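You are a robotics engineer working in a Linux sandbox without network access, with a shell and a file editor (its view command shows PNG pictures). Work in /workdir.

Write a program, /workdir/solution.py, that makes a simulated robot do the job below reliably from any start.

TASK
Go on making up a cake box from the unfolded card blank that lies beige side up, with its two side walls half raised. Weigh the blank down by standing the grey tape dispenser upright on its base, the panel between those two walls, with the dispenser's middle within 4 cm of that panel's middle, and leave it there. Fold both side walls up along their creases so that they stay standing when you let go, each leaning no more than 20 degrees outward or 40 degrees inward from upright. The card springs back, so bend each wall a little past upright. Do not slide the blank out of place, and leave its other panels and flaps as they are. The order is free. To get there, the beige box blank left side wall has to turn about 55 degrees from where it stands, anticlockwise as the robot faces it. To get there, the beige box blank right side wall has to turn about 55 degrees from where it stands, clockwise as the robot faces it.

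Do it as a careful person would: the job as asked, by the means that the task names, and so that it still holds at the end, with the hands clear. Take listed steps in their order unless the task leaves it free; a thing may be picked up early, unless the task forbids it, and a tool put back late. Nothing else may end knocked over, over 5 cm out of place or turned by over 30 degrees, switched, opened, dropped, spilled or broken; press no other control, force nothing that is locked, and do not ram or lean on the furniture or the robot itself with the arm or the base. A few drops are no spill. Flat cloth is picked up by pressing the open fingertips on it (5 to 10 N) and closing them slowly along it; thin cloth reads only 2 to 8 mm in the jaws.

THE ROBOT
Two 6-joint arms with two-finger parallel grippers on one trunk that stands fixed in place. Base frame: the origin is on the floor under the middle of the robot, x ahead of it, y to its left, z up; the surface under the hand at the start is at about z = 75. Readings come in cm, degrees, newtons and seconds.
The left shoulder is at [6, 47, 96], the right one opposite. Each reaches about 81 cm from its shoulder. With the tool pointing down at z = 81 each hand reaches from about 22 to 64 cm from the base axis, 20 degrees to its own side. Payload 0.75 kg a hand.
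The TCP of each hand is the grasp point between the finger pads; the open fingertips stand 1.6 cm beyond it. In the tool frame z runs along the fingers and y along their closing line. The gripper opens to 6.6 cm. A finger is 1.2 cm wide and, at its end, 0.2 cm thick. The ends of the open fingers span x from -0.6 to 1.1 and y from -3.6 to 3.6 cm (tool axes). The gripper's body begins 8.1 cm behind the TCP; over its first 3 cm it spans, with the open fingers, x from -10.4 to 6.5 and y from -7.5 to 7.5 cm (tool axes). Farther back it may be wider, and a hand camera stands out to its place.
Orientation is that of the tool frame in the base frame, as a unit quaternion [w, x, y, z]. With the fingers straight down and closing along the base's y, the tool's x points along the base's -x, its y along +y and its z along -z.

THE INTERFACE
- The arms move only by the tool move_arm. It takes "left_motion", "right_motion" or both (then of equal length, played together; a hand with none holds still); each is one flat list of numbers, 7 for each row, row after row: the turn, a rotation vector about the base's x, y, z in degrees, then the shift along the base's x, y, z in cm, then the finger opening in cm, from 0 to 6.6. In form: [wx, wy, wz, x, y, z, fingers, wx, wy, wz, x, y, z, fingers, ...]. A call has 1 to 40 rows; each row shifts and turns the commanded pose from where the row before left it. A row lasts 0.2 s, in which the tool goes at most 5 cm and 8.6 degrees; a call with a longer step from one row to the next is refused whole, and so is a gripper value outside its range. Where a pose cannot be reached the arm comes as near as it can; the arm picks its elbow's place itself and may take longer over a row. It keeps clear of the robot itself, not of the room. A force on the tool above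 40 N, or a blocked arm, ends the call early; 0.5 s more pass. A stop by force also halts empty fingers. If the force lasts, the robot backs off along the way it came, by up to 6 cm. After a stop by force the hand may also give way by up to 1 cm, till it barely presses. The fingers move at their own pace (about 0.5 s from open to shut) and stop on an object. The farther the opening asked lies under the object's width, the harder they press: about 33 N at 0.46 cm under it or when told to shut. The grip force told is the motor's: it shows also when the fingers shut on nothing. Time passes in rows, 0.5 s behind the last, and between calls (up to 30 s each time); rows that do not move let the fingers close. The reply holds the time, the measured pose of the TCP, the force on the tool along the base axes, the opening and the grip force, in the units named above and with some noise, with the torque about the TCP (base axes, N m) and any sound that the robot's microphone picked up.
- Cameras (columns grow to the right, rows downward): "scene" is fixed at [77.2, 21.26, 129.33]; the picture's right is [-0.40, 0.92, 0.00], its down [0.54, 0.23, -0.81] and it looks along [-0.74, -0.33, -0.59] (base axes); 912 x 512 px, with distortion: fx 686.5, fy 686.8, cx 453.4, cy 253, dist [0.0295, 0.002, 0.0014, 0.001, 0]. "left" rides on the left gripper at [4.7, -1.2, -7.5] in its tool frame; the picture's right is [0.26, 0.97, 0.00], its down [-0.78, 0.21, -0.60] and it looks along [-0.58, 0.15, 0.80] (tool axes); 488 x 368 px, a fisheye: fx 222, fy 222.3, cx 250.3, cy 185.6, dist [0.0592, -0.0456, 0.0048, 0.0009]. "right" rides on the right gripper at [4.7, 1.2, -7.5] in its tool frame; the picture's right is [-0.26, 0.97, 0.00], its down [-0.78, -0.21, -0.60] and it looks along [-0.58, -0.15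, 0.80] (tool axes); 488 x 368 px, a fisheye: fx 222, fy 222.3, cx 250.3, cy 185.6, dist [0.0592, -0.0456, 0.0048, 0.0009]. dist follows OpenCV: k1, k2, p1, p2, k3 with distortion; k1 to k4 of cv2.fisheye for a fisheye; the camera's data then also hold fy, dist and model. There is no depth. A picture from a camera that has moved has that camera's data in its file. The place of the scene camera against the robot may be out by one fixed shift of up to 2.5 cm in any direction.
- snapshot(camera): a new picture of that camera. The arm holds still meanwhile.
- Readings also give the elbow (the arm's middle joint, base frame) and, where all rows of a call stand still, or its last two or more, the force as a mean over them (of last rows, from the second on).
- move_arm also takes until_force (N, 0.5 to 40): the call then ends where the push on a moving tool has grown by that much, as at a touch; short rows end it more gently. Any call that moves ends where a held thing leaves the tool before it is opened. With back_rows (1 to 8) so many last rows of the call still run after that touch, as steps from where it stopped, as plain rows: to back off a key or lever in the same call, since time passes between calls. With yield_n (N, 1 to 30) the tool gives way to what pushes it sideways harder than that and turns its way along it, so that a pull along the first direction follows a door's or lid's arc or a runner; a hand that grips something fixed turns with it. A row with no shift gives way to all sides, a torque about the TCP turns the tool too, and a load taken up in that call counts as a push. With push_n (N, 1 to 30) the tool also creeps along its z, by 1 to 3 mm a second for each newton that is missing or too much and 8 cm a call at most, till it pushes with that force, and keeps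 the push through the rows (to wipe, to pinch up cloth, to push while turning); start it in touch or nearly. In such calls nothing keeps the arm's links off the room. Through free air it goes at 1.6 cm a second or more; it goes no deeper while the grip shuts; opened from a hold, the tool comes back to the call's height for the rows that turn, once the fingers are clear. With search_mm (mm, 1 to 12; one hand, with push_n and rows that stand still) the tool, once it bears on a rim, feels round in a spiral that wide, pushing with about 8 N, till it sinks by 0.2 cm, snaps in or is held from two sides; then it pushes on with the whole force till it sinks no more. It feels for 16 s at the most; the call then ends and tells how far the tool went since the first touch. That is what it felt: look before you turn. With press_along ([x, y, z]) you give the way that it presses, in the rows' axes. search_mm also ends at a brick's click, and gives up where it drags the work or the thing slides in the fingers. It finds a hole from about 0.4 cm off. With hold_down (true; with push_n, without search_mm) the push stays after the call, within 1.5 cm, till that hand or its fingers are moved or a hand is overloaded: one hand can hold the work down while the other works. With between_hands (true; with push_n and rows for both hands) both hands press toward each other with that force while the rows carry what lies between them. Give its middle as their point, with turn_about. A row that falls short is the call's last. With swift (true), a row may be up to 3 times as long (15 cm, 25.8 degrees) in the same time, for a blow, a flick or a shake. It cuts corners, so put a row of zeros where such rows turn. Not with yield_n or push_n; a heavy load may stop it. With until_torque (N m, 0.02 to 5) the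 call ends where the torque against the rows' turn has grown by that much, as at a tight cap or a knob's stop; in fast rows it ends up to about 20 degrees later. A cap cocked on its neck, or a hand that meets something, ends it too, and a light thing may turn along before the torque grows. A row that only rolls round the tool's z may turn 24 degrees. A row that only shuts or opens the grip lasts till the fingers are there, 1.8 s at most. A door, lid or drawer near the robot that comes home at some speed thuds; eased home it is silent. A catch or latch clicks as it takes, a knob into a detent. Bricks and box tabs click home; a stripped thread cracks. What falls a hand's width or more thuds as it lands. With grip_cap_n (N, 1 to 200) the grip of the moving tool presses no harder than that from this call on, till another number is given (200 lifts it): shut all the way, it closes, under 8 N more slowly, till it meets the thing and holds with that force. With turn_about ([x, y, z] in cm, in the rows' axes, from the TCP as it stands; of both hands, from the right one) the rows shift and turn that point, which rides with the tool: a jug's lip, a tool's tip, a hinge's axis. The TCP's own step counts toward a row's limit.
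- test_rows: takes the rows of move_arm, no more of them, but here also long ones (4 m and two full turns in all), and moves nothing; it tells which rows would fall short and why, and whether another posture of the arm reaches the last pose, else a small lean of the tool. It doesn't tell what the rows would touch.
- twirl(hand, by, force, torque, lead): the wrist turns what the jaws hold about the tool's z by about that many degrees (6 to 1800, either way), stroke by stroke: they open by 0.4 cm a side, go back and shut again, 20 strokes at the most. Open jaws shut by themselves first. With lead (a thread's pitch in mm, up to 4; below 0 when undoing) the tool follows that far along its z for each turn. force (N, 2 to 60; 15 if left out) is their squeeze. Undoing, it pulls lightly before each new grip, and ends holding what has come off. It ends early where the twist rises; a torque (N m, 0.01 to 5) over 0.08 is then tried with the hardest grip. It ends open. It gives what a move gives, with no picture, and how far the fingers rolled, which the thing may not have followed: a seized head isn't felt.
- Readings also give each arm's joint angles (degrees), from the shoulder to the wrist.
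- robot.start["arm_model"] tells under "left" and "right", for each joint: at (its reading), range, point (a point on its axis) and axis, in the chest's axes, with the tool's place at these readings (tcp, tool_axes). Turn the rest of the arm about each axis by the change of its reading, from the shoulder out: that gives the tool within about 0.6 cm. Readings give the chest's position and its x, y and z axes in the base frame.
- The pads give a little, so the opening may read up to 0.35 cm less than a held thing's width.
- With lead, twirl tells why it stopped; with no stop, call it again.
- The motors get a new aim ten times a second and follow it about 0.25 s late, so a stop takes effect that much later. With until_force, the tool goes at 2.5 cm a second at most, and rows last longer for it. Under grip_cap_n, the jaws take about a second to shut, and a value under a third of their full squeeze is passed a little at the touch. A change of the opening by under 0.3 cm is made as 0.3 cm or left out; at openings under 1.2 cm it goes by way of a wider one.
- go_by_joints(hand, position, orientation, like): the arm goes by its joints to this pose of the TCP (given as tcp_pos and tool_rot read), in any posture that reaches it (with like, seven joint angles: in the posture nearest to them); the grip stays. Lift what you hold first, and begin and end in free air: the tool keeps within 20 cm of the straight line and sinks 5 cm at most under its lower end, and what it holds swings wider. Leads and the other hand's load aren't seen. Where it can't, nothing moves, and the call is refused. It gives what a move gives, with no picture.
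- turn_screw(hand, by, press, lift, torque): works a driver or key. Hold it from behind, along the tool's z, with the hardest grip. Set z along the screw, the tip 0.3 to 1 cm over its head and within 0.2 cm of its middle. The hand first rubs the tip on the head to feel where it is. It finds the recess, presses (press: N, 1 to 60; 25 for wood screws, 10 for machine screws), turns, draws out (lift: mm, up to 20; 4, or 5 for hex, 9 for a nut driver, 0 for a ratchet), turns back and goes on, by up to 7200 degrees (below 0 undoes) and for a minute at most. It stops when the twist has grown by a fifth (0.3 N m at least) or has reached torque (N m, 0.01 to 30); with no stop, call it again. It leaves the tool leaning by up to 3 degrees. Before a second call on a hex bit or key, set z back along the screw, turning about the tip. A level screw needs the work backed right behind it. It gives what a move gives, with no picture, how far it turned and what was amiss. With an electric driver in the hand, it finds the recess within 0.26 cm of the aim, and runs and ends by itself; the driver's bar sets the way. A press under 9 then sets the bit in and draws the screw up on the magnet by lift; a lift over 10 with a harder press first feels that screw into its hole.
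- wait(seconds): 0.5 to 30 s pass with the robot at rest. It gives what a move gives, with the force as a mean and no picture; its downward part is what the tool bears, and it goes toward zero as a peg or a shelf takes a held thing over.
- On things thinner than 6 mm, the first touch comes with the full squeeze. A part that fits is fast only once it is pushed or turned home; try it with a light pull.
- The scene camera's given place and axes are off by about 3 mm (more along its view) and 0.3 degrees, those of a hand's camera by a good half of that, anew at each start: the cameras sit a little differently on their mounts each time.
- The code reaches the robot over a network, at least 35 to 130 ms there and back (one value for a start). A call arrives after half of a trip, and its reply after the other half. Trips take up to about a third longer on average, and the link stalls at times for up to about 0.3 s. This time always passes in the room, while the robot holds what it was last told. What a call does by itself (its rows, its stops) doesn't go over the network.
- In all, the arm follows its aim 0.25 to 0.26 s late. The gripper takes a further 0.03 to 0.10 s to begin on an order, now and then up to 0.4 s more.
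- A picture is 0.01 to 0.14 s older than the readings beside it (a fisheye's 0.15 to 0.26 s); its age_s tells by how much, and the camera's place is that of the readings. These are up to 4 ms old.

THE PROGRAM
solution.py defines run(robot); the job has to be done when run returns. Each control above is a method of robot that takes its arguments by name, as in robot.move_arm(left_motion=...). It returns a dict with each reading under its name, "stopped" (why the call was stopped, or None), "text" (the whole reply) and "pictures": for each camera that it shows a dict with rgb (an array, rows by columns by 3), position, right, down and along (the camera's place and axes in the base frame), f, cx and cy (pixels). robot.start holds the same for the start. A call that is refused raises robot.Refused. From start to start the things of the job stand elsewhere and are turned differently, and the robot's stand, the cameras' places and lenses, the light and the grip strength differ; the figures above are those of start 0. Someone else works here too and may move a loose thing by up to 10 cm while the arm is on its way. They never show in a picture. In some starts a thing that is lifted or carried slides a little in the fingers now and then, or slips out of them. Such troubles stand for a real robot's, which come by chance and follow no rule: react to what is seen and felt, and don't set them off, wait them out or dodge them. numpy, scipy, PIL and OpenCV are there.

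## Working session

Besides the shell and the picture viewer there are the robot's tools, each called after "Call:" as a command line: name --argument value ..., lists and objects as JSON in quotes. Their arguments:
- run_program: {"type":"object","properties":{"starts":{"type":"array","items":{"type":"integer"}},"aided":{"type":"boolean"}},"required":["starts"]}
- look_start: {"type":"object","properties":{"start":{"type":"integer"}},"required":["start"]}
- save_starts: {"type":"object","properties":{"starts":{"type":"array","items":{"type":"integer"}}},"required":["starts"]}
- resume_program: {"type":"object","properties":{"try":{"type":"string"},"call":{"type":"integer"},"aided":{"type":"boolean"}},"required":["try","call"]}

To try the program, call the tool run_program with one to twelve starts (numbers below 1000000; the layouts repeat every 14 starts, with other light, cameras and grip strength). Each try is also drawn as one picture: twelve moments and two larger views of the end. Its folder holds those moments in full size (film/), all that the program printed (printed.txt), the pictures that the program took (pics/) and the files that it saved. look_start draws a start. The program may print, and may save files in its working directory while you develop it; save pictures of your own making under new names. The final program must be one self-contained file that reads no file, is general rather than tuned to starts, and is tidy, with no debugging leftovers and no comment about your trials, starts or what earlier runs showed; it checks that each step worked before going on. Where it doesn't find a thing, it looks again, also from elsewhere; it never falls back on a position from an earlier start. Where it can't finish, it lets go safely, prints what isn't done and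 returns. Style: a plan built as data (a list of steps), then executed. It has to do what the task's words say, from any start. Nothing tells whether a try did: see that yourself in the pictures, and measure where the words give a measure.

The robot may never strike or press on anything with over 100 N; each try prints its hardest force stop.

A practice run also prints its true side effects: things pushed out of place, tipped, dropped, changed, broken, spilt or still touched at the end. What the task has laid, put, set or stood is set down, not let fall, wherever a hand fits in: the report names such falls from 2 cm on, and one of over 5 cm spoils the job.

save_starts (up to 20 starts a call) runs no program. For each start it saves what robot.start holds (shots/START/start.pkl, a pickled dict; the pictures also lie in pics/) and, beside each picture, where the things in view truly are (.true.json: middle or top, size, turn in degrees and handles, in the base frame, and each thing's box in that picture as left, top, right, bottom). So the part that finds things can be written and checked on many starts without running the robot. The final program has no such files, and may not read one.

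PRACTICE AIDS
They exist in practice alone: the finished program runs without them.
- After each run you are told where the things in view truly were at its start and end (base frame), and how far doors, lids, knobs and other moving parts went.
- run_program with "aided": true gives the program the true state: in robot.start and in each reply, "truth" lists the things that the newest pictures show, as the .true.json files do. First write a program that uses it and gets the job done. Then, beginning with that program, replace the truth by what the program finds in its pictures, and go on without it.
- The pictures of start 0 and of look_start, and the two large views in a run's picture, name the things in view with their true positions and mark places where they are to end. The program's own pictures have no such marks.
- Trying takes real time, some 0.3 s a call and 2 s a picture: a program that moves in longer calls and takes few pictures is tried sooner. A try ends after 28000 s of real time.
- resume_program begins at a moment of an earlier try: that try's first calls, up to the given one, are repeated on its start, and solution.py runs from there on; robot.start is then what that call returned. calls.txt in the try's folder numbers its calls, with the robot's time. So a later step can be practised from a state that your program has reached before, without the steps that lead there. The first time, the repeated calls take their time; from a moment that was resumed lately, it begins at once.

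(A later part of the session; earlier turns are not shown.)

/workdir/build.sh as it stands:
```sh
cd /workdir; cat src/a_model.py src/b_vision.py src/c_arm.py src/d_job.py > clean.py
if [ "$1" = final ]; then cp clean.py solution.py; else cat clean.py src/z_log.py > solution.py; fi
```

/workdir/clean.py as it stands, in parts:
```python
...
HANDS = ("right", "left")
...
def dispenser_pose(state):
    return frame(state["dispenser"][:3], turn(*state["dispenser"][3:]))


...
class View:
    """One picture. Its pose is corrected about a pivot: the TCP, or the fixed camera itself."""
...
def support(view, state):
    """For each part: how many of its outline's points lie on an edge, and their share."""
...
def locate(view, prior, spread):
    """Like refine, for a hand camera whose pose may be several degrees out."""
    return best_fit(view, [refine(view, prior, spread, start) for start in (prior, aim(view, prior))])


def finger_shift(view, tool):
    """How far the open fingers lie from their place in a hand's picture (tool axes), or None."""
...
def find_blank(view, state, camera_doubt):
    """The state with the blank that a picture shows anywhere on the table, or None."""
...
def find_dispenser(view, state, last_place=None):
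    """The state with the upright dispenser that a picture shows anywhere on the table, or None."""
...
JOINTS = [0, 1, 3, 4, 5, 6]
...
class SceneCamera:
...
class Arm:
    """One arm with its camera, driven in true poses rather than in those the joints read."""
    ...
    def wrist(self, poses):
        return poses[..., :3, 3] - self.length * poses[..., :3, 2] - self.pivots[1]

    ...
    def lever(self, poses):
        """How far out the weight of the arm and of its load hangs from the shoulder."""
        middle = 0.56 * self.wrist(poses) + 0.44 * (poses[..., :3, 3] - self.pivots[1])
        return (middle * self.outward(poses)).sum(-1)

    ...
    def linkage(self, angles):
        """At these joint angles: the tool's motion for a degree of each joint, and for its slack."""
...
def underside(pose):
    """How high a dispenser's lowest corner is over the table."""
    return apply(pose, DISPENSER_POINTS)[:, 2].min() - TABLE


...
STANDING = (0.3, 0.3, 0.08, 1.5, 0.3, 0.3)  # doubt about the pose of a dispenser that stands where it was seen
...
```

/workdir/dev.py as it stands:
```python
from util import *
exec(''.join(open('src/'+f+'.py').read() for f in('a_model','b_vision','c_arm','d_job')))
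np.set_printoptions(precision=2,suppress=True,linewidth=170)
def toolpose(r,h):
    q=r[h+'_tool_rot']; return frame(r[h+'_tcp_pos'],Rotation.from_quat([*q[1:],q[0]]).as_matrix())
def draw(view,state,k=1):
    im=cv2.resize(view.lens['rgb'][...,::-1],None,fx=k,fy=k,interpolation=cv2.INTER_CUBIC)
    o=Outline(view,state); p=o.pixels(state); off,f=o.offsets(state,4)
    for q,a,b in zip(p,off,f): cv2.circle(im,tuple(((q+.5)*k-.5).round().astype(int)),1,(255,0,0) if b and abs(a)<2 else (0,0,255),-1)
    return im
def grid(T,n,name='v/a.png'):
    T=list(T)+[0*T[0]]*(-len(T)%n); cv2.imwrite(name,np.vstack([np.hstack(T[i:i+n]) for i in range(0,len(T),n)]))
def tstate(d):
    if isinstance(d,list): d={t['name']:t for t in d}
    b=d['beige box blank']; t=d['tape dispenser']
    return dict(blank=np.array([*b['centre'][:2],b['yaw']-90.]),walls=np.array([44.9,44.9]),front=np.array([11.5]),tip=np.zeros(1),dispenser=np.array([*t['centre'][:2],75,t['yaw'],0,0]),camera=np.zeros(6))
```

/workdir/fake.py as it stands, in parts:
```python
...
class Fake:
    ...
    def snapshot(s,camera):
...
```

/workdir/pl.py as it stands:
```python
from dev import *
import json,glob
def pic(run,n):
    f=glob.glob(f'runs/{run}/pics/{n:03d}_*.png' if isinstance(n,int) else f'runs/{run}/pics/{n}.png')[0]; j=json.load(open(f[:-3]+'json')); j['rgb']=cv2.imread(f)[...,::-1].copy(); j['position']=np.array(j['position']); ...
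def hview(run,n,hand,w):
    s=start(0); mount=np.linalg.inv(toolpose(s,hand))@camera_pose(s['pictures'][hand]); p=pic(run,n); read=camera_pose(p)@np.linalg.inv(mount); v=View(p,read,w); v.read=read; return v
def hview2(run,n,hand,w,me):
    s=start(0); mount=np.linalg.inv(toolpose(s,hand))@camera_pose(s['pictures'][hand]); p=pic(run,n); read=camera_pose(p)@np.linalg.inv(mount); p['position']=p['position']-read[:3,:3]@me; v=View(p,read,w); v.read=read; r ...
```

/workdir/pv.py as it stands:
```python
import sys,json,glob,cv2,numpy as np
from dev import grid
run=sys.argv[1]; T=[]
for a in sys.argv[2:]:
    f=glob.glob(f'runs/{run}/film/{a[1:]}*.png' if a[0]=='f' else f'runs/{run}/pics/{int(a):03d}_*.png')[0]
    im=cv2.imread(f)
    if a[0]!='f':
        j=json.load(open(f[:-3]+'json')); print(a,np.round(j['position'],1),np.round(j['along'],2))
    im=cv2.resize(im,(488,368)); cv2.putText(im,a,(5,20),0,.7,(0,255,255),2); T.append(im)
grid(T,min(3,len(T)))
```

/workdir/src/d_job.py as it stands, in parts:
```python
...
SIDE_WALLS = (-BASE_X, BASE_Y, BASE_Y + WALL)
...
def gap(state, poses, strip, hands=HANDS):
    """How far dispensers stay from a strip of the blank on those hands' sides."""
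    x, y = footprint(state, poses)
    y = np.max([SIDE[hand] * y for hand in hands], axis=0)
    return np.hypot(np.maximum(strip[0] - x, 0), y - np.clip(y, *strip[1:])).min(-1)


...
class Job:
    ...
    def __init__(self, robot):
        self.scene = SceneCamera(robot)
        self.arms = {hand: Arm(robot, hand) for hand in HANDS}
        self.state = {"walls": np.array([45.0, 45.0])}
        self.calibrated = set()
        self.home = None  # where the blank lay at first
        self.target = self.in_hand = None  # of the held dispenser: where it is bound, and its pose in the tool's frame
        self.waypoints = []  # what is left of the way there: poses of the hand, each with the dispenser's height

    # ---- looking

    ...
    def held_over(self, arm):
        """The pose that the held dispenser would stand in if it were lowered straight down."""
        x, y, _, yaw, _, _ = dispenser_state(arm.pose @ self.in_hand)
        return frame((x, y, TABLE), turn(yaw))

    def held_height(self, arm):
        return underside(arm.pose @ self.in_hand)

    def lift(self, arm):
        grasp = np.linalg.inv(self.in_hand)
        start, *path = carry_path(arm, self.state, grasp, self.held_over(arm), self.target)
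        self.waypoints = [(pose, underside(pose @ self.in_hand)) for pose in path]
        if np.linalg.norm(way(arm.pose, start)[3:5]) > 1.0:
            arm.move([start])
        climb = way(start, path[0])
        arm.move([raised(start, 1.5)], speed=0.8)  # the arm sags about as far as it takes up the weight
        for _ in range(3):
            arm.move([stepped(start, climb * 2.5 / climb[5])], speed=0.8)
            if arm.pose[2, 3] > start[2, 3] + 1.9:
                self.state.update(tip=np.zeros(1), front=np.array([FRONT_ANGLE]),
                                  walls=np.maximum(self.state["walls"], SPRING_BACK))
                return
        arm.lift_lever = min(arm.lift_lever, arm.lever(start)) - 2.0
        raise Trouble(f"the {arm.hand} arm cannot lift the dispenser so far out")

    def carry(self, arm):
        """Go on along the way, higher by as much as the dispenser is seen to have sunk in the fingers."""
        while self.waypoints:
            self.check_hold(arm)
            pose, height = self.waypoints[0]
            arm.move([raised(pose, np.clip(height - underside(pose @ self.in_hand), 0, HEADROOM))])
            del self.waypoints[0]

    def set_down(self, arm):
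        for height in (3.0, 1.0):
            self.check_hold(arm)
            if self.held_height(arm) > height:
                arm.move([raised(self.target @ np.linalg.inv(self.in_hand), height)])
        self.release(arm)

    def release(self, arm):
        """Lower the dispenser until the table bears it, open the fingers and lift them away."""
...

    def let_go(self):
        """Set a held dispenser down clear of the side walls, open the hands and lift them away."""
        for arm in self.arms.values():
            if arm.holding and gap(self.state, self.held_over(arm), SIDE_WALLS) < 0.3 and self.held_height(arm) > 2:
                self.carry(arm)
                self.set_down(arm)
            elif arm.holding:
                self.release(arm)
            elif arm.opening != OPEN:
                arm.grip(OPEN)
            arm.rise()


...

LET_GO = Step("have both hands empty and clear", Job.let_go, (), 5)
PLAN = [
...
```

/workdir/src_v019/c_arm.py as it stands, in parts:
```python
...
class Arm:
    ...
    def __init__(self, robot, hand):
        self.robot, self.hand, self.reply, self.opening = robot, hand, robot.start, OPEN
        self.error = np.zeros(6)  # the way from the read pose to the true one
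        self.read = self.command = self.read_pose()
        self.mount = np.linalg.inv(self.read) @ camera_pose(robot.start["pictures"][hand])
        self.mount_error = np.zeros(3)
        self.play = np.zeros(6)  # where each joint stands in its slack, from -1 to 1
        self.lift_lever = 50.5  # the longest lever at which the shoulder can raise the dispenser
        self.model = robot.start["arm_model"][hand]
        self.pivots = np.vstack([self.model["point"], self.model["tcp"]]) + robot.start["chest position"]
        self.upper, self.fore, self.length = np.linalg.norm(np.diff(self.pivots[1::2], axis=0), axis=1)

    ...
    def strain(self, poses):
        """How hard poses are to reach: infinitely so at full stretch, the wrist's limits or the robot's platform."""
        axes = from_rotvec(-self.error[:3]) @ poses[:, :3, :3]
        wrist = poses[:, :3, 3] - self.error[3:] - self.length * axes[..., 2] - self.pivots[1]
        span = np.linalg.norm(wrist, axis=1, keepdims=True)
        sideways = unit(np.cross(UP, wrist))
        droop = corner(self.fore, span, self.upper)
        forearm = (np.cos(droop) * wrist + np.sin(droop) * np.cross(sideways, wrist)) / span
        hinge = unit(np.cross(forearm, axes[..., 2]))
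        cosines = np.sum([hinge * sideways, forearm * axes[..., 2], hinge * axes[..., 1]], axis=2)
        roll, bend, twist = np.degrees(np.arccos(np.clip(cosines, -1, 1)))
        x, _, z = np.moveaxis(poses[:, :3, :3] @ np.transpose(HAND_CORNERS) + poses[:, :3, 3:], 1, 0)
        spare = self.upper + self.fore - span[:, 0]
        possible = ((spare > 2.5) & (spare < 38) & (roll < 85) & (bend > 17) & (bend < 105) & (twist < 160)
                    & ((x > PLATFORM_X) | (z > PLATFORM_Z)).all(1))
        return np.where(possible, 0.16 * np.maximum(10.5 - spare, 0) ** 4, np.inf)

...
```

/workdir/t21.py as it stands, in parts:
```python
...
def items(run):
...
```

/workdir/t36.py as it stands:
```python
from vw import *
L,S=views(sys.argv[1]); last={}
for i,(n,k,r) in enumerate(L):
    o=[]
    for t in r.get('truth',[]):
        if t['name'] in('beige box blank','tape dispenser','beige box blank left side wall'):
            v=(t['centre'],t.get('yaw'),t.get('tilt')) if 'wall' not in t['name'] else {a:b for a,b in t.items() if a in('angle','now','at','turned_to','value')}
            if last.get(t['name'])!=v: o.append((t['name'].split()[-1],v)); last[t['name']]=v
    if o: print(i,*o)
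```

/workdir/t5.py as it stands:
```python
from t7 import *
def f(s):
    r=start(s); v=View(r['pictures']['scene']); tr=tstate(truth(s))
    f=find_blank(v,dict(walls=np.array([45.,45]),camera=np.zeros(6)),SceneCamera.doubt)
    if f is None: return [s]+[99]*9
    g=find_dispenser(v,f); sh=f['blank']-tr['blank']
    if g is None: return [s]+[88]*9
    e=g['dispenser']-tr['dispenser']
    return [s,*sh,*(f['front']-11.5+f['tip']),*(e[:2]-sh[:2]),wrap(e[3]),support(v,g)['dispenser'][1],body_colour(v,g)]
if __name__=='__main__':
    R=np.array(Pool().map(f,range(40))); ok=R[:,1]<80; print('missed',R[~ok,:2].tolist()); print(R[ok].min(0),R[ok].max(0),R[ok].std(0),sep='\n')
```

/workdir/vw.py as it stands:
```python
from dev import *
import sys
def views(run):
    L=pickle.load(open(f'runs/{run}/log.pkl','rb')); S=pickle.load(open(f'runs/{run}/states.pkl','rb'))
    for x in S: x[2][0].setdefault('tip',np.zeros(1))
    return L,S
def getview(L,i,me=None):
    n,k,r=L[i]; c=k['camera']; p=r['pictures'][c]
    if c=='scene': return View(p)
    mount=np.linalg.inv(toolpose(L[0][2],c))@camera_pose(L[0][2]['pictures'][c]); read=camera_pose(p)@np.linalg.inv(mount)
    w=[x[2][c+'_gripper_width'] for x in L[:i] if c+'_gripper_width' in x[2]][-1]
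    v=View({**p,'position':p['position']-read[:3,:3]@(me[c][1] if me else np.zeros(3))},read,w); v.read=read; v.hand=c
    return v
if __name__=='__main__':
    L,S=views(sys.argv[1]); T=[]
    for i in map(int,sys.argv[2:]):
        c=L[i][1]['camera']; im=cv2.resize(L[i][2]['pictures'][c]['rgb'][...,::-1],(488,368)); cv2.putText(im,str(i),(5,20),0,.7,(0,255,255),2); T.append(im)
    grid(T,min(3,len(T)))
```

Call:
run_program --starts '[61,62,59]' --aided true

```text
start 61: the program ran to its end; ended at 136 s after 71 calls; force stops 0; side effects: none; picture: runs/024_start61/film.png
truly, at the start (base frame, cm): tape dispenser middle [41.4, -32.1, 78.6], turned 163.0 degrees; beige box blank middle [45.4, 3.2, 75.0], turned 90.0 degrees; beige box blank left side wall middle [45.4, -6.1, 77.4], turned to 44.9 degrees (shut 90.0, open 0.0); beige box blank right side wall middle [45.4, 12.5, 77.4], turned to 44.9 degrees (shut 90.0, open 0.0); beige box blank right front hook flap middle [35.6, 13.6, 76.4], turned to 10.5 degrees (shut 90.0, open 0.0); beige box blank front wall middle [36.0, 3.2, 75.7], turned to 11.5 degrees (shut 90.0, open 0.0); beige box blank left front hook flap middle [35.5, -7.2, 76.2], turned to 6.5 degrees (shut 90.0, open 0.0); beige box blank right back hook flap middle [55.4, 13.6, 75.6], turned to 8.6 degrees (shut 90.0, open 0.0); beige box blank left back hook flap middle [55.4, -7.2, 75.4], turned to 5.6 degrees (shut 90.0, open 0.0); beige box blank back wall middle [54.8, 3.2, 75.0], turned to -0.0 degrees (shut 90.0, open 0.0); order card middle [55.0, -40.0, 75.0], turned -88.0 degrees; beige box blank right dust flap middle [64.2, 7.8, 75.7], turned to 163.6 degrees (shut 90.0, open 0.0); top green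 box blank tuck flap middle [59.8, 31.3, 75.8], turned to -0.1 degrees (shut 90.0, open 0.0); green box blank tuck flap middle [59.5, 31.9, 75.4], turned to 0.0 degrees (shut 90.0, open 0.0); beige box blank left dust flap middle [64.2, -1.5, 75.7], turned to 163.6 degrees (shut 90.0, open 0.0); beige box blank lid middle [64.2, 3.2, 75.0], turned to 0.0 degrees (shut 90.0, open 0.0)
truly, at the end (base frame, cm): tape dispenser middle [47.2, 2.7, 78.7], turned 5.0 degrees; beige box blank middle [45.4, 3.0, 75.0], turned 90.0 degrees; beige box blank left side wall middle [45.4, -3.6, 78.4], turned to 96.0 degrees (shut 90.0, open 0.0); beige box blank right side wall middle [45.4, 9.6, 78.4], turned to 95.6 degrees (shut 90.0, open 0.0); order card middle [55.0, -40.0, 75.0], turned -88.0 degrees; ink pad middle [54.9, -55.5, 75.7], turned -90.0 degrees; beige box blank right front hook flap middle [35.6, 13.4, 76.4], turned to 10.7 degrees (shut 90.0, open 0.0); green box blank tuck flap middle [59.5, 31.9, 75.4], turned to 0.0 degrees (shut 90.0, open 0.0); green box blank tuck flap middle [60.2, 34.6, 75.2], turned to 0.0 degrees (shut 90.0, open 0.0); green box blank tuck flap middle [59.6, 32.1, 75.3], turned to 0.0 degrees (shut 90.0, open 0.0); green box blank tuck flap middle [60.1, 32.6, 75.6], turned to -0.0 degrees (shut 90.0, open 0.0); top green box blank tuck flap middle [59.8, 31.3, 75.8], turned to -0.1 degrees (shut 90.0, open 0.0); green box blank tuck flap middle [59.8, 31.3, 75.7], turned to -0.1 degrees (shut 90.0, open 0.0); ink pad lid middle [62.1, -55.5, 75.2], turned to 180.0 degrees (shut 0.0, open 180.0); beige box blank left front hook flap middle [35.6, -7.4, 76.2], turned to 6.7 degrees (shut 90.0, open 0.0); marker pen middle [58.0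, -67.0, 75.9], turned -2.0 degrees
truly, parts that move: beige box blank left side wall turns from 90 (shut) to 0 (open) degrees: 44.9 at the start, 44.4 to 112.3 on the way, 96 at the end; beige box blank right side wall turns from 90 (shut) to 0 (open) degrees: 44.9 at the start, 44.7 to 112.4 on the way, 95.6 at the end; beige box blank right front hook flap turns from 90 (shut) to 0 (open) degrees: 10.5 at the start, 10.5 to 10.7 on the way, 10.7 at the end; beige box blank front wall turns from 90 (shut) to 0 (open) degrees: 11.5 at the start, 11.2 to 11.5 on the way, 11.2 at the end; beige box blank left front hook flap turns from 90 (shut) to 0 (open) degrees: 6.5 at the start, 6.5 to 6.7 on the way, 6.7 at the end; beige box blank right back hook flap turns from 90 (shut) to 0 (open) degrees: 8.6 at the start, 8.6 to 8.6 on the way, 8.6 at the end; beige box blank left back hook flap turns from 90 (shut) to 0 (open) degrees: 5.6 at the start, 5.6 to 5.7 on the way, 5.7 at the end; beige box blank back wall turns from 90 (shut) to 0 (open) degrees: -0 at the start, -0 to -0 on the way, 0 at the end
Done: the dispenser stands on the base and both side walls are up.

start 62: the program ran to its end; ended at 217 s after 113 calls; force stops 0; side effects: none; picture: runs/024_start62/film.png
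truly, at the start (base frame, cm): tape dispenser middle [42.4, -19.6, 78.6], turned -76.0 degrees; beige box blank middle [43.9, 16.6, 75.0], turned 90.0 degrees; beige box blank left side wall middle [43.9, 7.3, 77.4], turned to 44.9 degrees (shut 90.0, open 0.0); beige box blank right side wall middle [43.9, 25.9, 77.4], turned to 44.9 degrees (shut 90.0, open 0.0); beige box blank left front hook flap middle [34.0, 6.2, 76.2], turned to 6.5 degrees (shut 90.0, open 0.0); beige box blank right back hook flap middle [53.9, 27.0, 75.6], turned to 8.6 degrees (shut 90.0, open 0.0); top green box blank tuck flap middle [59.8, 41.3, 75.8], turned to -0.1 degrees (shut 90.0, open 0.0); green box blank tuck flap middle [59.5, 41.9, 75.4], turned to 0.0 degrees (shut 90.0, open 0.0); green box blank tuck flap middle [60.1, 42.6, 75.6], turned to -0.0 degrees (shut 90.0, open 0.0); beige box blank right front hook flap middle [34.1, 27.0, 76.4], turned to 10.5 degrees (shut 90.0, open 0.0); green box blank tuck flap middle [60.2, 44.6, 75.2], turned to 0.0 degrees (shut 90.0, open 0.0); beige box blank front wall middle [34.5, 16.6, 75.7], turned to 11.5 degrees (shut 90.0, open 0.0); top green box blank left dust flap middle [67.0, 32.5, 75.8], turned to 0.0 degrees (shut 90.0, open 0.0); green box blank left dust flap middle [66.7, 33.3, 75.3], turned to 0.0 degrees (shut 90.0, open 0.0); top green box blank lid middle [66.8, 41.4, 75.8], turned to 0.0 degrees (shut 90.0, open 0.0); beige box blank back wall middle [53.4, 16.6, 75.0], turned to -0.0 degrees (shut 90.0, open 0.0)
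truly, at the end (base frame, cm): tape dispenser middle [45.6, 16.1, 78.7], turned 0.0 degrees; beige box blank middle [44.1, 16.5, 75.0], turned 90.0 degrees; beige box blank left side wall middle [44.1, 9.9, 78.4], turned to 95.1 degrees (shut 90.0, open 0.0); beige box blank right side wall middle [44.1, 23.2, 78.4], turned to 93.5 degrees (shut 90.0, open 0.0); beige box blank back wall middle [53.5, 16.5, 75.0], turned to 0.0 degrees (shut 90.0, open 0.0); beige box blank front wall middle [34.7, 16.5, 75.7], turned to 11.3 degrees (shut 90.0, open 0.0); beige box blank right back hook flap middle [54.1, 26.9, 75.6], turned to 8.7 degrees (shut 90.0, open 0.0); beige box blank left back hook flap middle [54.1, 6.1, 75.4], turned to 5.7 degrees (shut 90.0, open 0.0); beige box blank right front hook flap middle [34.3, 26.9, 76.4], turned to 10.7 degrees (shut 90.0, open 0.0); beige box blank left front hook flap middle [34.2, 6.1, 76.2], turned to 6.7 degrees (shut 90.0, open 0.0); beige box blank right dust flap middle [62.9, 21.1, 75.7], turned to 163.3 degrees (shut 90.0, open 0.0); beige box blank left dust flap middle [62.9, 11.8, 75.7], turned to 163.3 degrees (shut 90.0, open 0.0); beige box blank lid middle [62.9, 16.5, 75.0], turned to -0.0 degrees (shut 90.0, open 0.0); beige box blank tuck flap middle [69.8, 16.5, 75.5], turned to 26.0 degrees (shut 90.0, open 0.0); top green box blank left dust flap middle [67.0, 32.5, 75.8], turned to 0.0 degrees (shut 90.0, open 0.0); top green box blank tuck flap middle [59.8, 41.3, 75.8], turned to -0.1 degrees (shut 90.0, open 0.0)
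truly, parts that move: beige box blank left side wall turns from 90 (shut) to 0 (open) degrees: 44.9 at the start, 44.8 to 111.8 on the way, 95.1 at the end; beige box blank right side wall turns from 90 (shut) to 0 (open) degrees: 44.9 at the start, 44.6 to 110.3 on the way, 93.5 at the end; beige box blank left front hook flap turns from 90 (shut) to 0 (open) degrees: 6.5 at the start, 6.5 to 6.7 on the way, 6.7 at the end; beige box blank right back hook flap turns from 90 (shut) to 0 (open) degrees: 8.6 at the start, 8.6 to 8.7 on the way, 8.7 at the end; top green box blank tuck flap turns from 90 (shut) to 0 (open) degrees: -0.1 at the start, -0.1 to -0.1 on the way, -0.1 at the end; green box blank tuck flap turns from 90 (shut) to 0 (open) degrees: 0 at the start, 0 to 0 on the way, 0 at the end; green box blank tuck flap turns from 90 (shut) to 0 (open) degrees: -0 at the start, -0 to -0 on the way, -0 at the end; beige box blank right front hook flap turns from 90 (shut) to 0 (open) degrees: 10.5 at the start, 10.5 to 10.7 on the way, 10.7 at the end
stand the dispenser on the base: the dispenser is not where it was seen
Done: the dispenser stands on the base and both side walls are up.

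start 59: the program ran to its end; ended at 130 s after 69 calls; force stops 0; side effects: none; picture: runs/024_start59/film.png
truly, at the start (base frame, cm): tape dispenser middle [36.5, -13.6, 78.6], turned -50.0 degrees; beige box blank middle [38.1, 12.2, 75.0], turned 90.0 degrees; beige box blank left side wall middle [38.1, 2.9, 77.4], turned to 44.9 degrees (shut 90.0, open 0.0); beige box blank right side wall middle [38.1, 21.5, 77.4], turned to 44.9 degrees (shut 90.0, open 0.0); beige box blank left front hook flap middle [28.2, 1.8, 76.2], turned to 6.5 degrees (shut 90.0, open 0.0); beige box blank right back hook flap middle [48.1, 22.6, 75.6], turned to 8.6 degrees (shut 90.0, open 0.0); beige box blank front wall middle [28.7, 12.2, 75.7], turned to 11.5 degrees (shut 90.0, open 0.0); beige box blank right dust flap middle [56.9, 16.9, 75.7], turned to 163.6 degrees (shut 90.0, open 0.0); beige box blank back wall middle [47.6, 12.2, 75.0], turned to -0.0 degrees (shut 90.0, open 0.0); beige box blank left back hook flap middle [48.1, 1.8, 75.4], turned to 5.6 degrees (shut 90.0, open 0.0); top green box blank tuck flap middle [54.8, 41.3, 75.8], turned to -0.1 degrees (shut 90.0, open 0.0); beige box blank right front hook flap middle [28.3, 22.6, 76.4], turned to 10.5 degrees (shut 90.0, open 0.0); green box blank tuck flap middle [54.5, 41.9, 75.4], turned to 0.0 degrees (shut 90.0, open 0.0); top green box blank left dust flap middle [62.0, 32.5, 75.8], turned to 0.0 degrees (shut 90.0, open 0.0); green box blank left dust flap middle [62.0, 32.5, 75.7], turned to 0.0 degrees (shut 90.0, open 0.0); green box blank tuck flap middle [55.1, 42.6, 75.6], turned to -0.0 degrees (shut 90.0, open 0.0)
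truly, at the end (base frame, cm): tape dispenser middle [39.9, 11.9, 78.7], turned -160.0 degrees; beige box blank middle [38.4, 12.2, 75.0], turned 91.0 degrees; beige box blank left side wall middle [38.6, 5.4, 78.4], turned to 93.4 degrees (shut 90.0, open 0.0); beige box blank right side wall middle [38.2, 18.9, 78.4], turned to 93.5 degrees (shut 90.0, open 0.0); beige box blank right front hook flap middle [28.2, 22.3, 76.1], turned to 10.6 degrees (shut 90.0, open 0.0); ink pad middle [49.9, -45.5, 75.7], turned -90.0 degrees; green box blank tuck flap middle [54.5, 41.9, 75.4], turned to 0.0 degrees (shut 90.0, open 0.0); top green box blank tuck flap middle [54.8, 41.3, 75.8], turned to -0.1 degrees (shut 90.0, open 0.0); green box blank tuck flap middle [54.6, 42.1, 75.3], turned to 0.0 degrees (shut 90.0, open 0.0); green box blank tuck flap middle [54.8, 41.3, 75.7], turned to -0.1 degrees (shut 90.0, open 0.0); green box blank tuck flap middle [55.1, 42.6, 75.6], turned to -0.0 degrees (shut 90.0, open 0.0); order card middle [50.0, -30.0, 75.0], turned -88.0 degrees; green box blank tuck flap middle [55.2, 44.6, 75.2], turned to 0.0 degrees (shut 90.0, open 0.0); marker pen middle [53.0, -57.0, 75.9], turned -2.0 degrees; beige box blank right back hook flap middle [48.2, 22.8, 75.6], turned to 8.7 degrees (shut 90.0, open 0.0); ink pad lid middle [57.1, -45.5, 75.2], turned to 180.0 degrees (shut 0.0, open 180.0)
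truly, parts that move: beige box blank left side wall turns from 90 (shut) to 0 (open) degrees: 44.9 at the start, 44.5 to 109 on the way, 93.4 at the end; beige box blank right side wall turns from 90 (shut) to 0 (open) degrees: 44.9 at the start, 44.7 to 110.1 on the way, 93.5 at the end; beige box blank left front hook flap turns from 90 (shut) to 0 (open) degrees: 6.5 at the start, 6.5 to 6.8 on the way, 6.7 at the end; beige box blank right back hook flap turns from 90 (shut) to 0 (open) degrees: 8.6 at the start, 8.6 to 8.7 on the way, 8.7 at the end; beige box blank front wall turns from 90 (shut) to 0 (open) degrees: 11.5 at the start, 6.2 to 11.5 on the way, 6.4 at the end; beige box blank right dust flap turns from 90 (shut) to 0 (open) degrees: 163.6 at the start, 163.3 to 163.6 on the way, 163.3 at the end; beige box blank back wall turns from 90 (shut) to 0 (open) degrees: -0 at the start, -0 to -0 on the way, -0 at the end; beige box blank left back hook flap turns from 90 (shut) to 0 (open) degrees: 5.6 at the start, 5.6 to 5.7 on the way, 5.7 at the end
Done: the dispenser stands on the base and both side walls are up.
```

```bash
cd /workdir && cp -r src src_v024 && cat > t43.py <<'E'
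from vw import *
import types
for run in sys.argv[1:]:
    L,S=views(run); print(run); rb=types.SimpleNamespace(start=L[0][2]); A={h:Arm(rb,h) for h in HANDS}
    post={S[m][0]:S[m+1][2] for m in range(len(S)-1) if S[m][1]=='check_hold' and S[m+1][1]=='check_hold'}
    for i,(n,k,r) in enumerate(L):
        if n!='move_arm': continue
        h='left' if 'left_motion' in k else 'right'; F=np.array(r[h+'_contact_force']); a=A[h]; P=toolpose(r,h)
        t=[t for t in r.get('truth',[]) if t['name']=='tape dispenser']
        if (r[h+'_gripper_width']<6.2 and P[2,3]>80) or np.linalg.norm(F)>27:
            J,_=a.linkage(np.array(r[h+'_joint angles'])[JOINTS]); tau=J[:3].T@r[h+'_torque']+np.degrees(J[3:]).T@F/100
            print(i,h[0],P[:3,3].round(0),'F%.0f'%np.linalg.norm(F),'tau',tau[:3].round(1),'sp%.0f lev%.0f'%(np.linalg.norm(a.wrist(P)),a.lever(P)),(t[0]['foot_top_z'][0],t[0]['tilt']) if t else '', 'est %.1f'%(75+underside(dispenser_pose(post[i+1][0]))) if i+1 in post else '')
E
python3 t43.py 024_start61 024_start62 024_start59
```

```text
024_start61
22 r [ 42. -32.  86.] F16 tau [0.4 5.9 2.5] sp47 lev43 (83.5, 0) est 83.7
24 r [ 42. -27.  86.] F24 tau [-2.1  3.  -4. ] sp46 lev43 (83.4, 1) est 83.6
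26 r [ 43. -22.  86.] F23 tau [-2.6  3.  -3.9] sp45 lev44 (83.0, 3) est 82.9
28 r [ 44. -17.  87.] F24 tau [-2.2  4.4 -2.9] sp44 lev45 (83.4, 5) est 83.5
30 r [ 44. -12.  87.] F16 tau [-1.3  6.3  1.6] sp43 lev46 (83.4, 6) est 83.4
32 r [46. -7. 88.] F18 tau [0.3 2.7 6.7] sp45 lev49 (83.7, 8) est 84.0
34 r [46. -3. 87.] F13 tau [-0.7  2.8  5.1] sp48 lev53 (83.4, 10) 
36 r [47.  2. 87.] F25 tau [-2.5  4.8  7.8] sp54 lev58 (83.5, 13) est 84.0
38 r [47.  2. 81.] F5 tau [-0.1 -0.1 -1.1] sp53 lev58 (76.9, 14) 
024_start62
28 r [ 46. -15.  83.] F17 tau [-0.   7.7  3.2] sp49 lev50 (80.1, 1) est 80.0
30 r [ 42. -11.  84.] F25 tau [-1.1  4.2 -3.2] sp48 lev49 (81.2, 1) est 80.8
32 r [37. -8. 83.] F26 tau [-1.   3.7 -3.8] sp48 lev48 (81.0, 0) est 80.7
34 r [33. -5. 84.] F18 tau [0.5 4.2 6.9] sp48 lev48 (81.3, 0) 
36 r [29. -2. 84.] F19 tau [0.6 4.  7.2] sp49 lev50 (81.3, 0) est 81.1
38 r [29. -2. 80.] F2 tau [-0.4 -0.2 -0.4] sp48 lev49 (77.5, 3) 
61 l [28.  0. 78.] F28 tau [ 0.9  3.5 -4.6] sp48 lev50 (75.0, 1) 
64 l [28. -0. 86.] F17 tau [0.2 8.6 5. ] sp49 lev50 (83.5, 1) est 83.6
66 l [32.  4. 87.] F21 tau [-0.1  4.5 -1.8] sp47 lev48 (83.8, 2) est 84.1
68 l [37.  9. 86.] F22 tau [ 0.6  3.6 -3.1] sp46 lev47 (83.5, 2) est 83.4
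70 l [41. 12. 87.] F17 tau [-0.   8.   6.4] sp46 lev47 (84.0, 1) 
72 l [45. 17. 87.] F23 tau [-0.3  4.4  8.5] sp47 lev48 (84.1, 2) est 84.0
74 l [45. 17. 81.] F3 tau [ 0.3 -0.2 -0.6] sp46 lev48 (78.1, 1) 
024_start59
20 r [ 38. -15.  80.] F17 tau [0.1 7.5 3.7] sp45 lev45 (76.4, 6) est 77.2
22 r [ 38. -15.  86.] F17 tau [-0.   7.3  3.9] sp46 lev45 (82.8, 5) est 82.5
24 r [ 38. -10.  87.] F24 tau [-2.5  4.1 -3.2] sp45 lev46 (82.8, 10) est 83.3
26 r [38. -5. 88.] F14 tau [0.  7.5 5.2] sp46 lev48 (83.3, 11) est 82.8
28 r [38.  0. 89.] F19 tau [-0.1  3.7  7.3] sp47 lev51 (84.2, 13) est 83.5
30 r [38.  5. 89.] F24 tau [-0.4  4.8  8.4] sp51 lev55 (84.2, 15) 
32 r [38. 10. 89.] F30 tau [-1.8  5.8  9. ] sp56 lev60 (84.1, 17) est 84.0
34 r [38. 10. 82.] F4 tau [-0.3 -0.9 -1.3] sp53 lev58 (78.2, 15) 
```

```bash
cd /workdir && cat > solution.py <<'E'
def run(robot):
    s=robot.start
    print({k:s[k] for k in s if k.startswith('left_') and 'elbow' not in k}, s['stopped'])
    r=robot.snapshot(camera='left')
E
grep -A22 "push_wall ('left'" runs/024_start59/out.txt | grep " mv" | cut -c1-100
```

```text
59    mv l 109.9 [38.15, 28.75, 83.79] F6 5.7 w 6.6  
61    mv l 112.0 [37.94, 29.0, 78.1] F5 5.2 w 6.6  
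62    mv l 116.2 [38.37, 21.76, 80.47] F8 -7.9 w 6.6  
63    mv l 118.6 [38.39, 18.8, 81.26] F13 5.7 w 6.6  
64    mv l 121.3 [38.19, 27.58, 81.9] F17 -10.5 w 6.6  
65    mv l 123.3 [38.34, 27.57, 89.0] F10 -9.8 w 6.6  
66    mv l 125.1 [38.4, 27.61, 90.03] F14 -1.3 w 6.6  
68    mv l 130.1 [28.0, 43.89, 97.21] F13 0.1 w 6.6  
```

Call:
resume_program --try "020_start59" --call 70

```text
start 59: the program ran to its end; ended at 168 s after 1 calls; force stops 1, the hardest at 40 N; side effects: blank side r is still touched; picture: runs/025_start59/film.png
truly, at the start (base frame, cm): tape dispenser middle [36.5, -13.6, 78.6], turned -50.0 degrees; beige box blank middle [38.1, 12.2, 75.0], turned 90.0 degrees; beige box blank left side wall middle [38.1, 2.9, 77.4], turned to 44.9 degrees (shut 90.0, open 0.0); beige box blank right side wall middle [38.1, 21.5, 77.4], turned to 44.9 degrees (shut 90.0, open 0.0); beige box blank left front hook flap middle [28.2, 1.8, 76.2], turned to 6.5 degrees (shut 90.0, open 0.0); beige box blank right back hook flap middle [48.1, 22.6, 75.6], turned to 8.6 degrees (shut 90.0, open 0.0); beige box blank front wall middle [28.7, 12.2, 75.7], turned to 11.5 degrees (shut 90.0, open 0.0); beige box blank right dust flap middle [56.9, 16.9, 75.7], turned to 163.6 degrees (shut 90.0, open 0.0); beige box blank back wall middle [47.6, 12.2, 75.0], turned to -0.0 degrees (shut 90.0, open 0.0); beige box blank left back hook flap middle [48.1, 1.8, 75.4], turned to 5.6 degrees (shut 90.0, open 0.0); top green box blank tuck flap middle [54.8, 41.3, 75.8], turned to -0.1 degrees (shut 90.0, open 0.0); beige box blank right front hook flap middle [28.3, 22.6, 76.4], turned to 10.5 degrees (shut 90.0, open 0.0); green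 box blank tuck flap middle [54.5, 41.9, 75.4], turned to 0.0 degrees (shut 90.0, open 0.0); top green box blank left dust flap middle [62.0, 32.5, 75.8], turned to 0.0 degrees (shut 90.0, open 0.0); green box blank left dust flap middle [62.0, 32.5, 75.7], turned to 0.0 degrees (shut 90.0, open 0.0); green box blank tuck flap middle [55.1, 42.6, 75.6], turned to -0.0 degrees (shut 90.0, open 0.0)
truly, at the end (base frame, cm): tape dispenser middle [40.3, 11.3, 78.7], turned -160.0 degrees; beige box blank middle [38.5, 11.5, 75.0], turned 91.0 degrees; beige box blank left side wall middle [38.6, 4.8, 78.4], turned to 93.8 degrees (shut 90.0, open 0.0); beige box blank right side wall middle [38.4, 20.2, 77.9], turned to 58.6 degrees (shut 90.0, open 0.0); beige box blank right front hook flap middle [28.5, 21.8, 76.3], turned to 10.7 degrees (shut 90.0, open 0.0); beige box blank right back hook flap middle [48.5, 22.0, 75.6], turned to 8.7 degrees (shut 90.0, open 0.0); beige box blank front wall middle [29.2, 11.4, 75.6], turned to 9.1 degrees (shut 90.0, open 0.0); beige box blank back wall middle [48.0, 11.6, 75.0], turned to 0.0 degrees (shut 90.0, open 0.0); beige box blank right dust flap middle [57.3, 16.4, 75.8], turned to 163.2 degrees (shut 90.0, open 0.0); beige box blank lid middle [57.3, 11.7, 75.0], turned to 0.0 degrees (shut 90.0, open 0.0); beige box blank left front hook flap middle [28.7, 1.0, 76.1], turned to 6.7 degrees (shut 90.0, open 0.0); beige box blank left back hook flap middle [48.7, 1.2, 75.4], turned to 5.7 degrees (shut 90.0, open 0.0); beige box blank left dust flap middle [57.4, 7.0, 75.7], turned to 163.2 degrees (shut 90.0, open 0.0); top green box blank tuck flap middle [54.8, 41.3, 75.8], turned to -0.1 degrees (shut 90.0, open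 0.0); green box blank tuck flap middle [54.5, 41.9, 75.4], turned to 0.0 degrees (shut 90.0, open 0.0); top green box blank left dust flap middle [62.0, 32.5, 75.8], turned to 0.0 degrees (shut 90.0, open 0.0)
truly, parts that move: beige box blank left side wall turns from 90 (shut) to 0 (open) degrees: 44.9 at the start, 44.7 to 110.6 on the way, 93.8 at the end; beige box blank right side wall turns from 90 (shut) to 0 (open) degrees: 44.9 at the start, 44.6 to 58.6 on the way, 58.6 at the end; beige box blank left front hook flap turns from 90 (shut) to 0 (open) degrees: 6.5 at the start, 6.5 to 6.7 on the way, 6.7 at the end; beige box blank right back hook flap turns from 90 (shut) to 0 (open) degrees: 8.6 at the start, 8.6 to 8.7 on the way, 8.7 at the end; beige box blank front wall turns from 90 (shut) to 0 (open) degrees: 11.5 at the start, 8.4 to 11.5 on the way, 9.1 at the end; beige box blank right dust flap turns from 90 (shut) to 0 (open) degrees: 163.6 at the start, 163.2 to 163.6 on the way, 163.2 at the end; beige box blank back wall turns from 90 (shut) to 0 (open) degrees: -0 at the start, -0 to -0 on the way, 0 at the end; beige box blank left back hook flap turns from 90 (shut) to 0 (open) degrees: 5.6 at the start, 5.6 to 5.7 on the way, 5.7 at the end
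{'left_tcp_pos': [38.75, 22.88, 80.32], 'left_tool_rot': [0.215, 0.649, 0.7, -0.205], 'left_contact_force': [4.4, -0.9, 0.4], 'left_torque': [-0.1, 0.26, -0.25], 'left_gripper_width': 6.6, 'left_finger_force': 0.1, 'left_joint angles': [21.8, 23.1, 0.0, 121.7, 61.6, 35.7, -115.7]} stopped in row 17 (left hand): the force on the tool passed its limit at 40 N (the readings are from after the stop); the commanded pose is now the measured one
```

```bash
cd /workdir && python3 - <<'E'
def edit(p,pairs):
    s=open(p).read()
    for a,b in pairs:
        assert s.count(a)==1,(a,s.count(a)); s=s.replace(a,b)
    open(p,'w').write(s)
edit('src/c_arm.py',[('''        self.lift_lever = 50.5  # the longest lever at which the shoulder can raise the dispenser
''','''        self.lift_lever = 50.5  # the longest lever at which the shoulder can raise the dispenser
        self.stretch_cost = 0.16  # near full stretch, the joints' friction reads as a force that may stop the arm
'''),("0.16 * np.maximum(10.5","self.stretch_cost * np.maximum(10.5")])
edit('src/d_job.py',[('''each with the dispenser's height
''','''each with the dispenser's height
        self.halts = 0  # how often that way has been broken off
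'''),('''        self.waypoints = [(pose, underside(pose @ self.in_hand)) for pose in path]
''','''        self.waypoints, self.halts = [(pose, underside(pose @ self.in_hand)) for pose in path], 0
'''),('''        """Set a held dispenser down clear of the side walls, open the hands and lift them away."""
        for arm in self.arms.values():
            if arm.holding and gap(self.state, self.held_over(arm), SIDE_WALLS) < 0.3 and self.held_height(arm) > 2:
                self.carry(arm)
                self.set_down(arm)
            elif arm.holding:
                self.release(arm)
''','''        """Set a held dispenser down, open the hands and lift them away."""
        for arm in self.arms.values():
            if arm.holding:
                self.unload(arm)
'''),('''    def let_go(self):''','''    def unload(self, arm):
        """Take a raised dispenser on to its target, or, if the arm halts again and again, lower it where it is."""
        self.halts += 1
        if self.halts > 2:
            arm.stretch_cost *= 4
            self.release(arm)
        elif self.held_height(arm) > 2:
            self.carry(arm)
            self.set_down(arm)
        else:
            self.release(arm)

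    def let_go(self):'''),("Job.let_go, (), 5)","Job.let_go, (), 8)")])
E
sh build.sh; sed -n 1,200p fake.py | grep -n "stop" 
```

```text
44:        return {**s.start,h+'_tcp_pos':s.pose[h][:3,3],h+'_tool_rot':np.roll(q,1),h+'_gripper_width':s.w[h],h+'_contact_force':[0,0,F],'stopped':e if isinstance(e,str) else None}
52:    if s.held and s.st['dispenser'][2]>78: s.w[s.held[0]]=0; s.drop(); return 'stopped: slip'
53:def stop(s):
54:    if s.held and s.st['dispenser'][2]>80 and gap(s.st,dispenser_pose(s.st),SIDE_WALLS)<.1: return 'stopped: force'
```

```bash
cd /workdir && python3 - <<'E'
p='src/d_job.py'; s=open(p).read()
a=s.index("        if self.halts > 2:"); b=s.index("    def let_go")
s=s[:a]+'''        arm.stretch_cost *= 2
        if self.halts <= 2 and self.held_height(arm) > 2:
            self.carry(arm)
            self.set_down(arm)
        else:
            self.release(arm)

'''+s[b:]
open(p,'w').write(s)
E
sh build.sh; (python3 fake.py 11 stop stop stop | tail -7 | cut -c1-150) ; python3 fake.py 6 blind slip | tail -2; python3 t5.py | tail -4 | cut -c1-200
```

```text
  EVENT stop 36
have both hands empty and clear: the right arm was stopped: force
  released [  42.14   12.11   75.77 -162.18    0.25  -14.76]
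  push right 45.0 111
  push left 45.0 113
Done: the dispenser stands on the base and both side walls are up.
11 80 calls [   1.54   -0.79    0.   -162.18    0.      0.  ] [94.39 96.  ] [] 56
Done: the dispenser stands on the base and both side walls are up.
6 155 calls [ 1.55 -0.05  0.    0.05  0.    0.  ] [96. 96.] [] 51
missed []
[ 0.   -1.68 -1.61 -0.31  0.   -0.22 -0.05 -0.83  0.69  0.  ]
[39.    1.15  1.27  0.35  0.    0.15  0.1   1.05  1.    0.03]
[11.54  0.82  0.88  0.15  0.    0.08  0.04  0.36  0.06  0.01]
```

```bash
cd /workdir && python3 t36.py 024_start62 | head -6 | cut -c1-90; cat > t44.py <<'E'
import os; os.environ['OMP_NUM_THREADS']='1'; os.environ['OPENBLAS_NUM_THREADS']='1'
from vw import *
from multiprocessing import Pool
import glob
def one(run):
    L,S=views(run); out=[]
    for i,k,(st,arms,ih,se) in S:
        if k!='look' or L[i][0]!='snapshot': continue
        st={a:b for a,b in st.items() if a in('blank','walls','front','dispenser','tip')}; st.setdefault('front',np.array([11.5]))
        v=getview(L,i,arms); e=arms[v.hand][0]
        f=locate(v,{**st,'camera':e},{"camera": Arm.doubt, "dispenser": STANDING, "front": (2,)}); s=support(v,f)
        rel=(np.linalg.inv(dispenser_pose(st))@v.read)[:3,3]; part='dispenser' if abs(rel[1])<8 else 'blank'
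        out.append((round(float(s[part][1]),2),s[part][0],run,i,part,rel.round(0)))
    return out
if __name__=='__main__':
    runs=[r.split('/')[1] for r in sorted(glob.glob('runs/0[1-9]*/states.pkl')) if int(r[5:8])>=13]; R=sorted(sum(Pool().map(one,runs),[]),key=lambda r:r[0])
    print(len(R),np.percentile([r[0] for r in R],[5,25,50]))
    for r in R[:14]: print(*r)
E
python3 t44.py; ls runs/020_start59/pics | grep png | sed -n 9,20p | tr '\n' ' '; ls runs/020_start57/pics | grep png | sed -n 9,26p | tr '\n' ' '
```

```text
0 ('dispenser', ([42.4, -19.6, 78.6], -76.0, 0)) ('blank', ([43.9, 16.6, 75.0], 90.0, 0)) 
12 ('dispenser', ([45.9, -15.6, 78.6], -76.0, 0))
13 ('dispenser', ([46.1, -15.4, 78.6], -76.0, 0))
14 ('dispenser', ([47.7, -13.7, 78.6], -77.0, 0))
23 ('dispenser', ([47.7, -13.7, 78.6], -76.0, 0))
24 ('dispenser', ([46.4, -14.6, 78.6], -77.0, 1))
338 [0.75 0.91 0.97]
0.0 0 018_start55 14 dispenser [2. 0. 9.]
0.0 0 024_start62 13 dispenser [-0. -0. 12.]
0.04 2 015_start43 45 dispenser [-0.  0. 11.]
0.04 2 015_start51 66 dispenser [-0.  0. 10.]
0.34 29 016_start55 48 dispenser [-1.  3. 14.]
0.63 27 018_start50 30 dispenser [-3. -6. 15.]
0.64 37 016_start55 50 dispenser [ 3.  0. 10.]
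0.7 60 018_start55 36 dispenser [-2.  0. 15.]
0.71 53 017_start50 36 dispenser [-2.  1.  7.]
0.72 34 014_start53 31 dispenser [1. 1. 7.]
0.72 34 014_start53 33 dispenser [1. 1. 7.]
0.73 49 015_start43 72 dispenser [-0.  0.  9.]
0.73 40 016_start55 54 dispenser [ 3. -0.  7.]
0.73 46 017_start50 30 dispenser [-2. -6. 15.]
015_right.png 017_right.png 019_scene.png 022_right.png 024_right.png 026_scene.png 029_right.png 032_right.png 034_right.png 036_right.png 039_right.png 054_right.png 015_right.png 017_right.png 019_scene.png 022_right.png 024_right.png 026_right.png 045_right.png 047_right.png 061_right.png 065_left.png 067_left.png 069_left.png 082_left.png 084_left.png 096_left.png 100_right.png 102_right.png 111_right.png 
```

```bash
cd /workdir && python3 pv.py 020_start59 15 17 22 24 29 32 && python3 -c "
import cv2; a=cv2.imread('/workdir/v/a.png'); cv2.imwrite('/workdir/v/a.png',cv2.resize(a,None,fx=.7,fy=.7))"
```

```text
15 [ 41.7 -21.8  91. ] [-0.48  0.81 -0.35]
17 [ 41.6 -21.9  87.8] [-0.46  0.82 -0.35]
22 [ 46.2 -23.   90.2] [-0.31  0.88 -0.35]
24 [ 46.1 -23.   87.8] [-0.31  0.88 -0.35]
29 [ 38.4 -16.1 103. ] [ 0.53  0.28 -0.8 ]
32 [ 46.4 -23.2  91.8] [-0.35  0.88 -0.33]
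```

View /workdir/v/a.png

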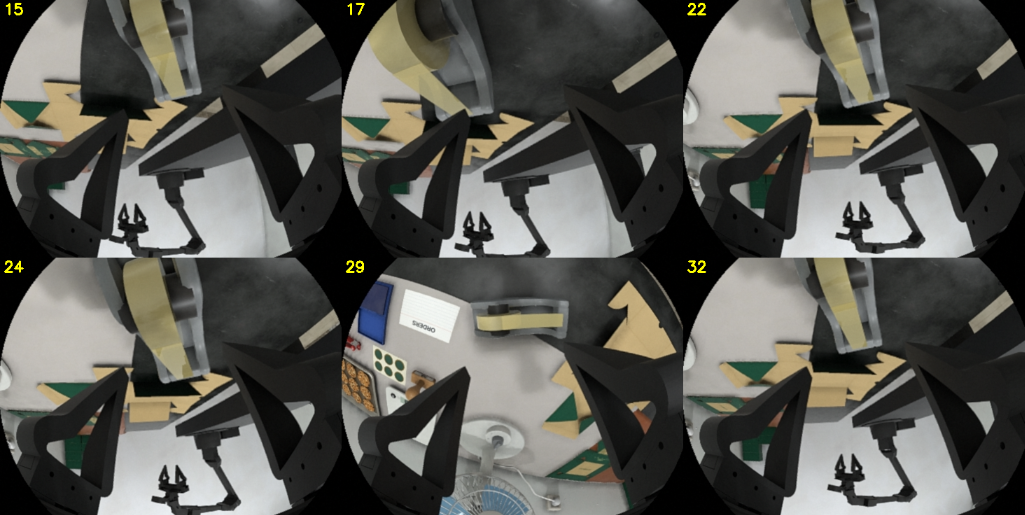

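```bash
cd /workdir && cat > t45.py <<'E'
from pl import *
run='020_start59'; T=[]
v=hview(run,11,'right',6.6); me=finger_shift(v,v.read); print(me)
sv=View(pic(run,19)); st=find_blank(sv,{'walls':np.array([45.,45]),'camera':np.zeros(6)},SceneCamera.doubt); c=st['camera'].copy(); c[3:5]+=np.array([38.1,12.2])-st['blank'][:2]
st=find_blank(sv,{'walls':np.array([45.,45]),'camera':c},SceneCamera.doubt); st=find_dispenser(sv,st); print(st)
st['camera']=np.zeros(6)
for n in (22,24,32,34,36):
    v=hview2(run,n,'right',6.6,me); st=locate(v,st,{"camera": Arm.doubt, "dispenser": STANDING, "front": (2,)}); print(n,st['camera'],st['dispenser'],[(a,round(float(b),2)) for a,b in support(v,st).values()]); T.append(draw(v,st,2)[:440,200:720])
grid(T[:2],2)
E
python3 t45.py
```

```text
[-0.09 -0.15  0.02]
{'walls': array([45., 45.]), 'camera': array([ 0.06,  0.  ,  0.01, -0.78,  0.25,  1.42]), 'blank': array([38.1 , 12.2 , -0.18]), 'tip': array([0.]), 'front': array([11.5]), 'dispenser': array([ 42.7 , -14.08,  75.  , 120.04,   0.01,  -0.01])}
22 [-0.4   0.28  1.33 -0.03  0.08  0.07] [ 42.53 -13.82  75.03 120.51  -0.    -0.01] [(132, 0.96), (27, 0.77), (39, 0.97), (30, 0.58)]
24 [-0.47  0.32  1.24 -0.14  0.13  0.21] [ 42.6  -14.    75.03 120.16  -0.01  -0.02] [(95, 0.88), (31, 0.86), (40, 0.98), (25, 0.48)]
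32 [-0.36  0.28  1.27 -0.07  0.1   0.08] [ 42.42 -13.69  75.07 120.9   -0.01  -0.03] [(183, 0.97), (26, 0.84), (33, 0.94), (31, 0.66)]
34 [-0.48  0.2   1.21 -0.26  0.25  0.16] [ 42.62 -14.12  75.06 120.04  -0.09  -0.04] [(99, 0.89), (32, 0.89), (39, 0.97), (27, 0.52)]
36 [-0.56  0.34  0.99 -0.37  0.14  0.31] [ 42.74 -14.36  75.03 118.8   -0.1   -0.04] [(70, 0.82), (29, 0.85), (39, 0.97), (21, 0.45)]
```

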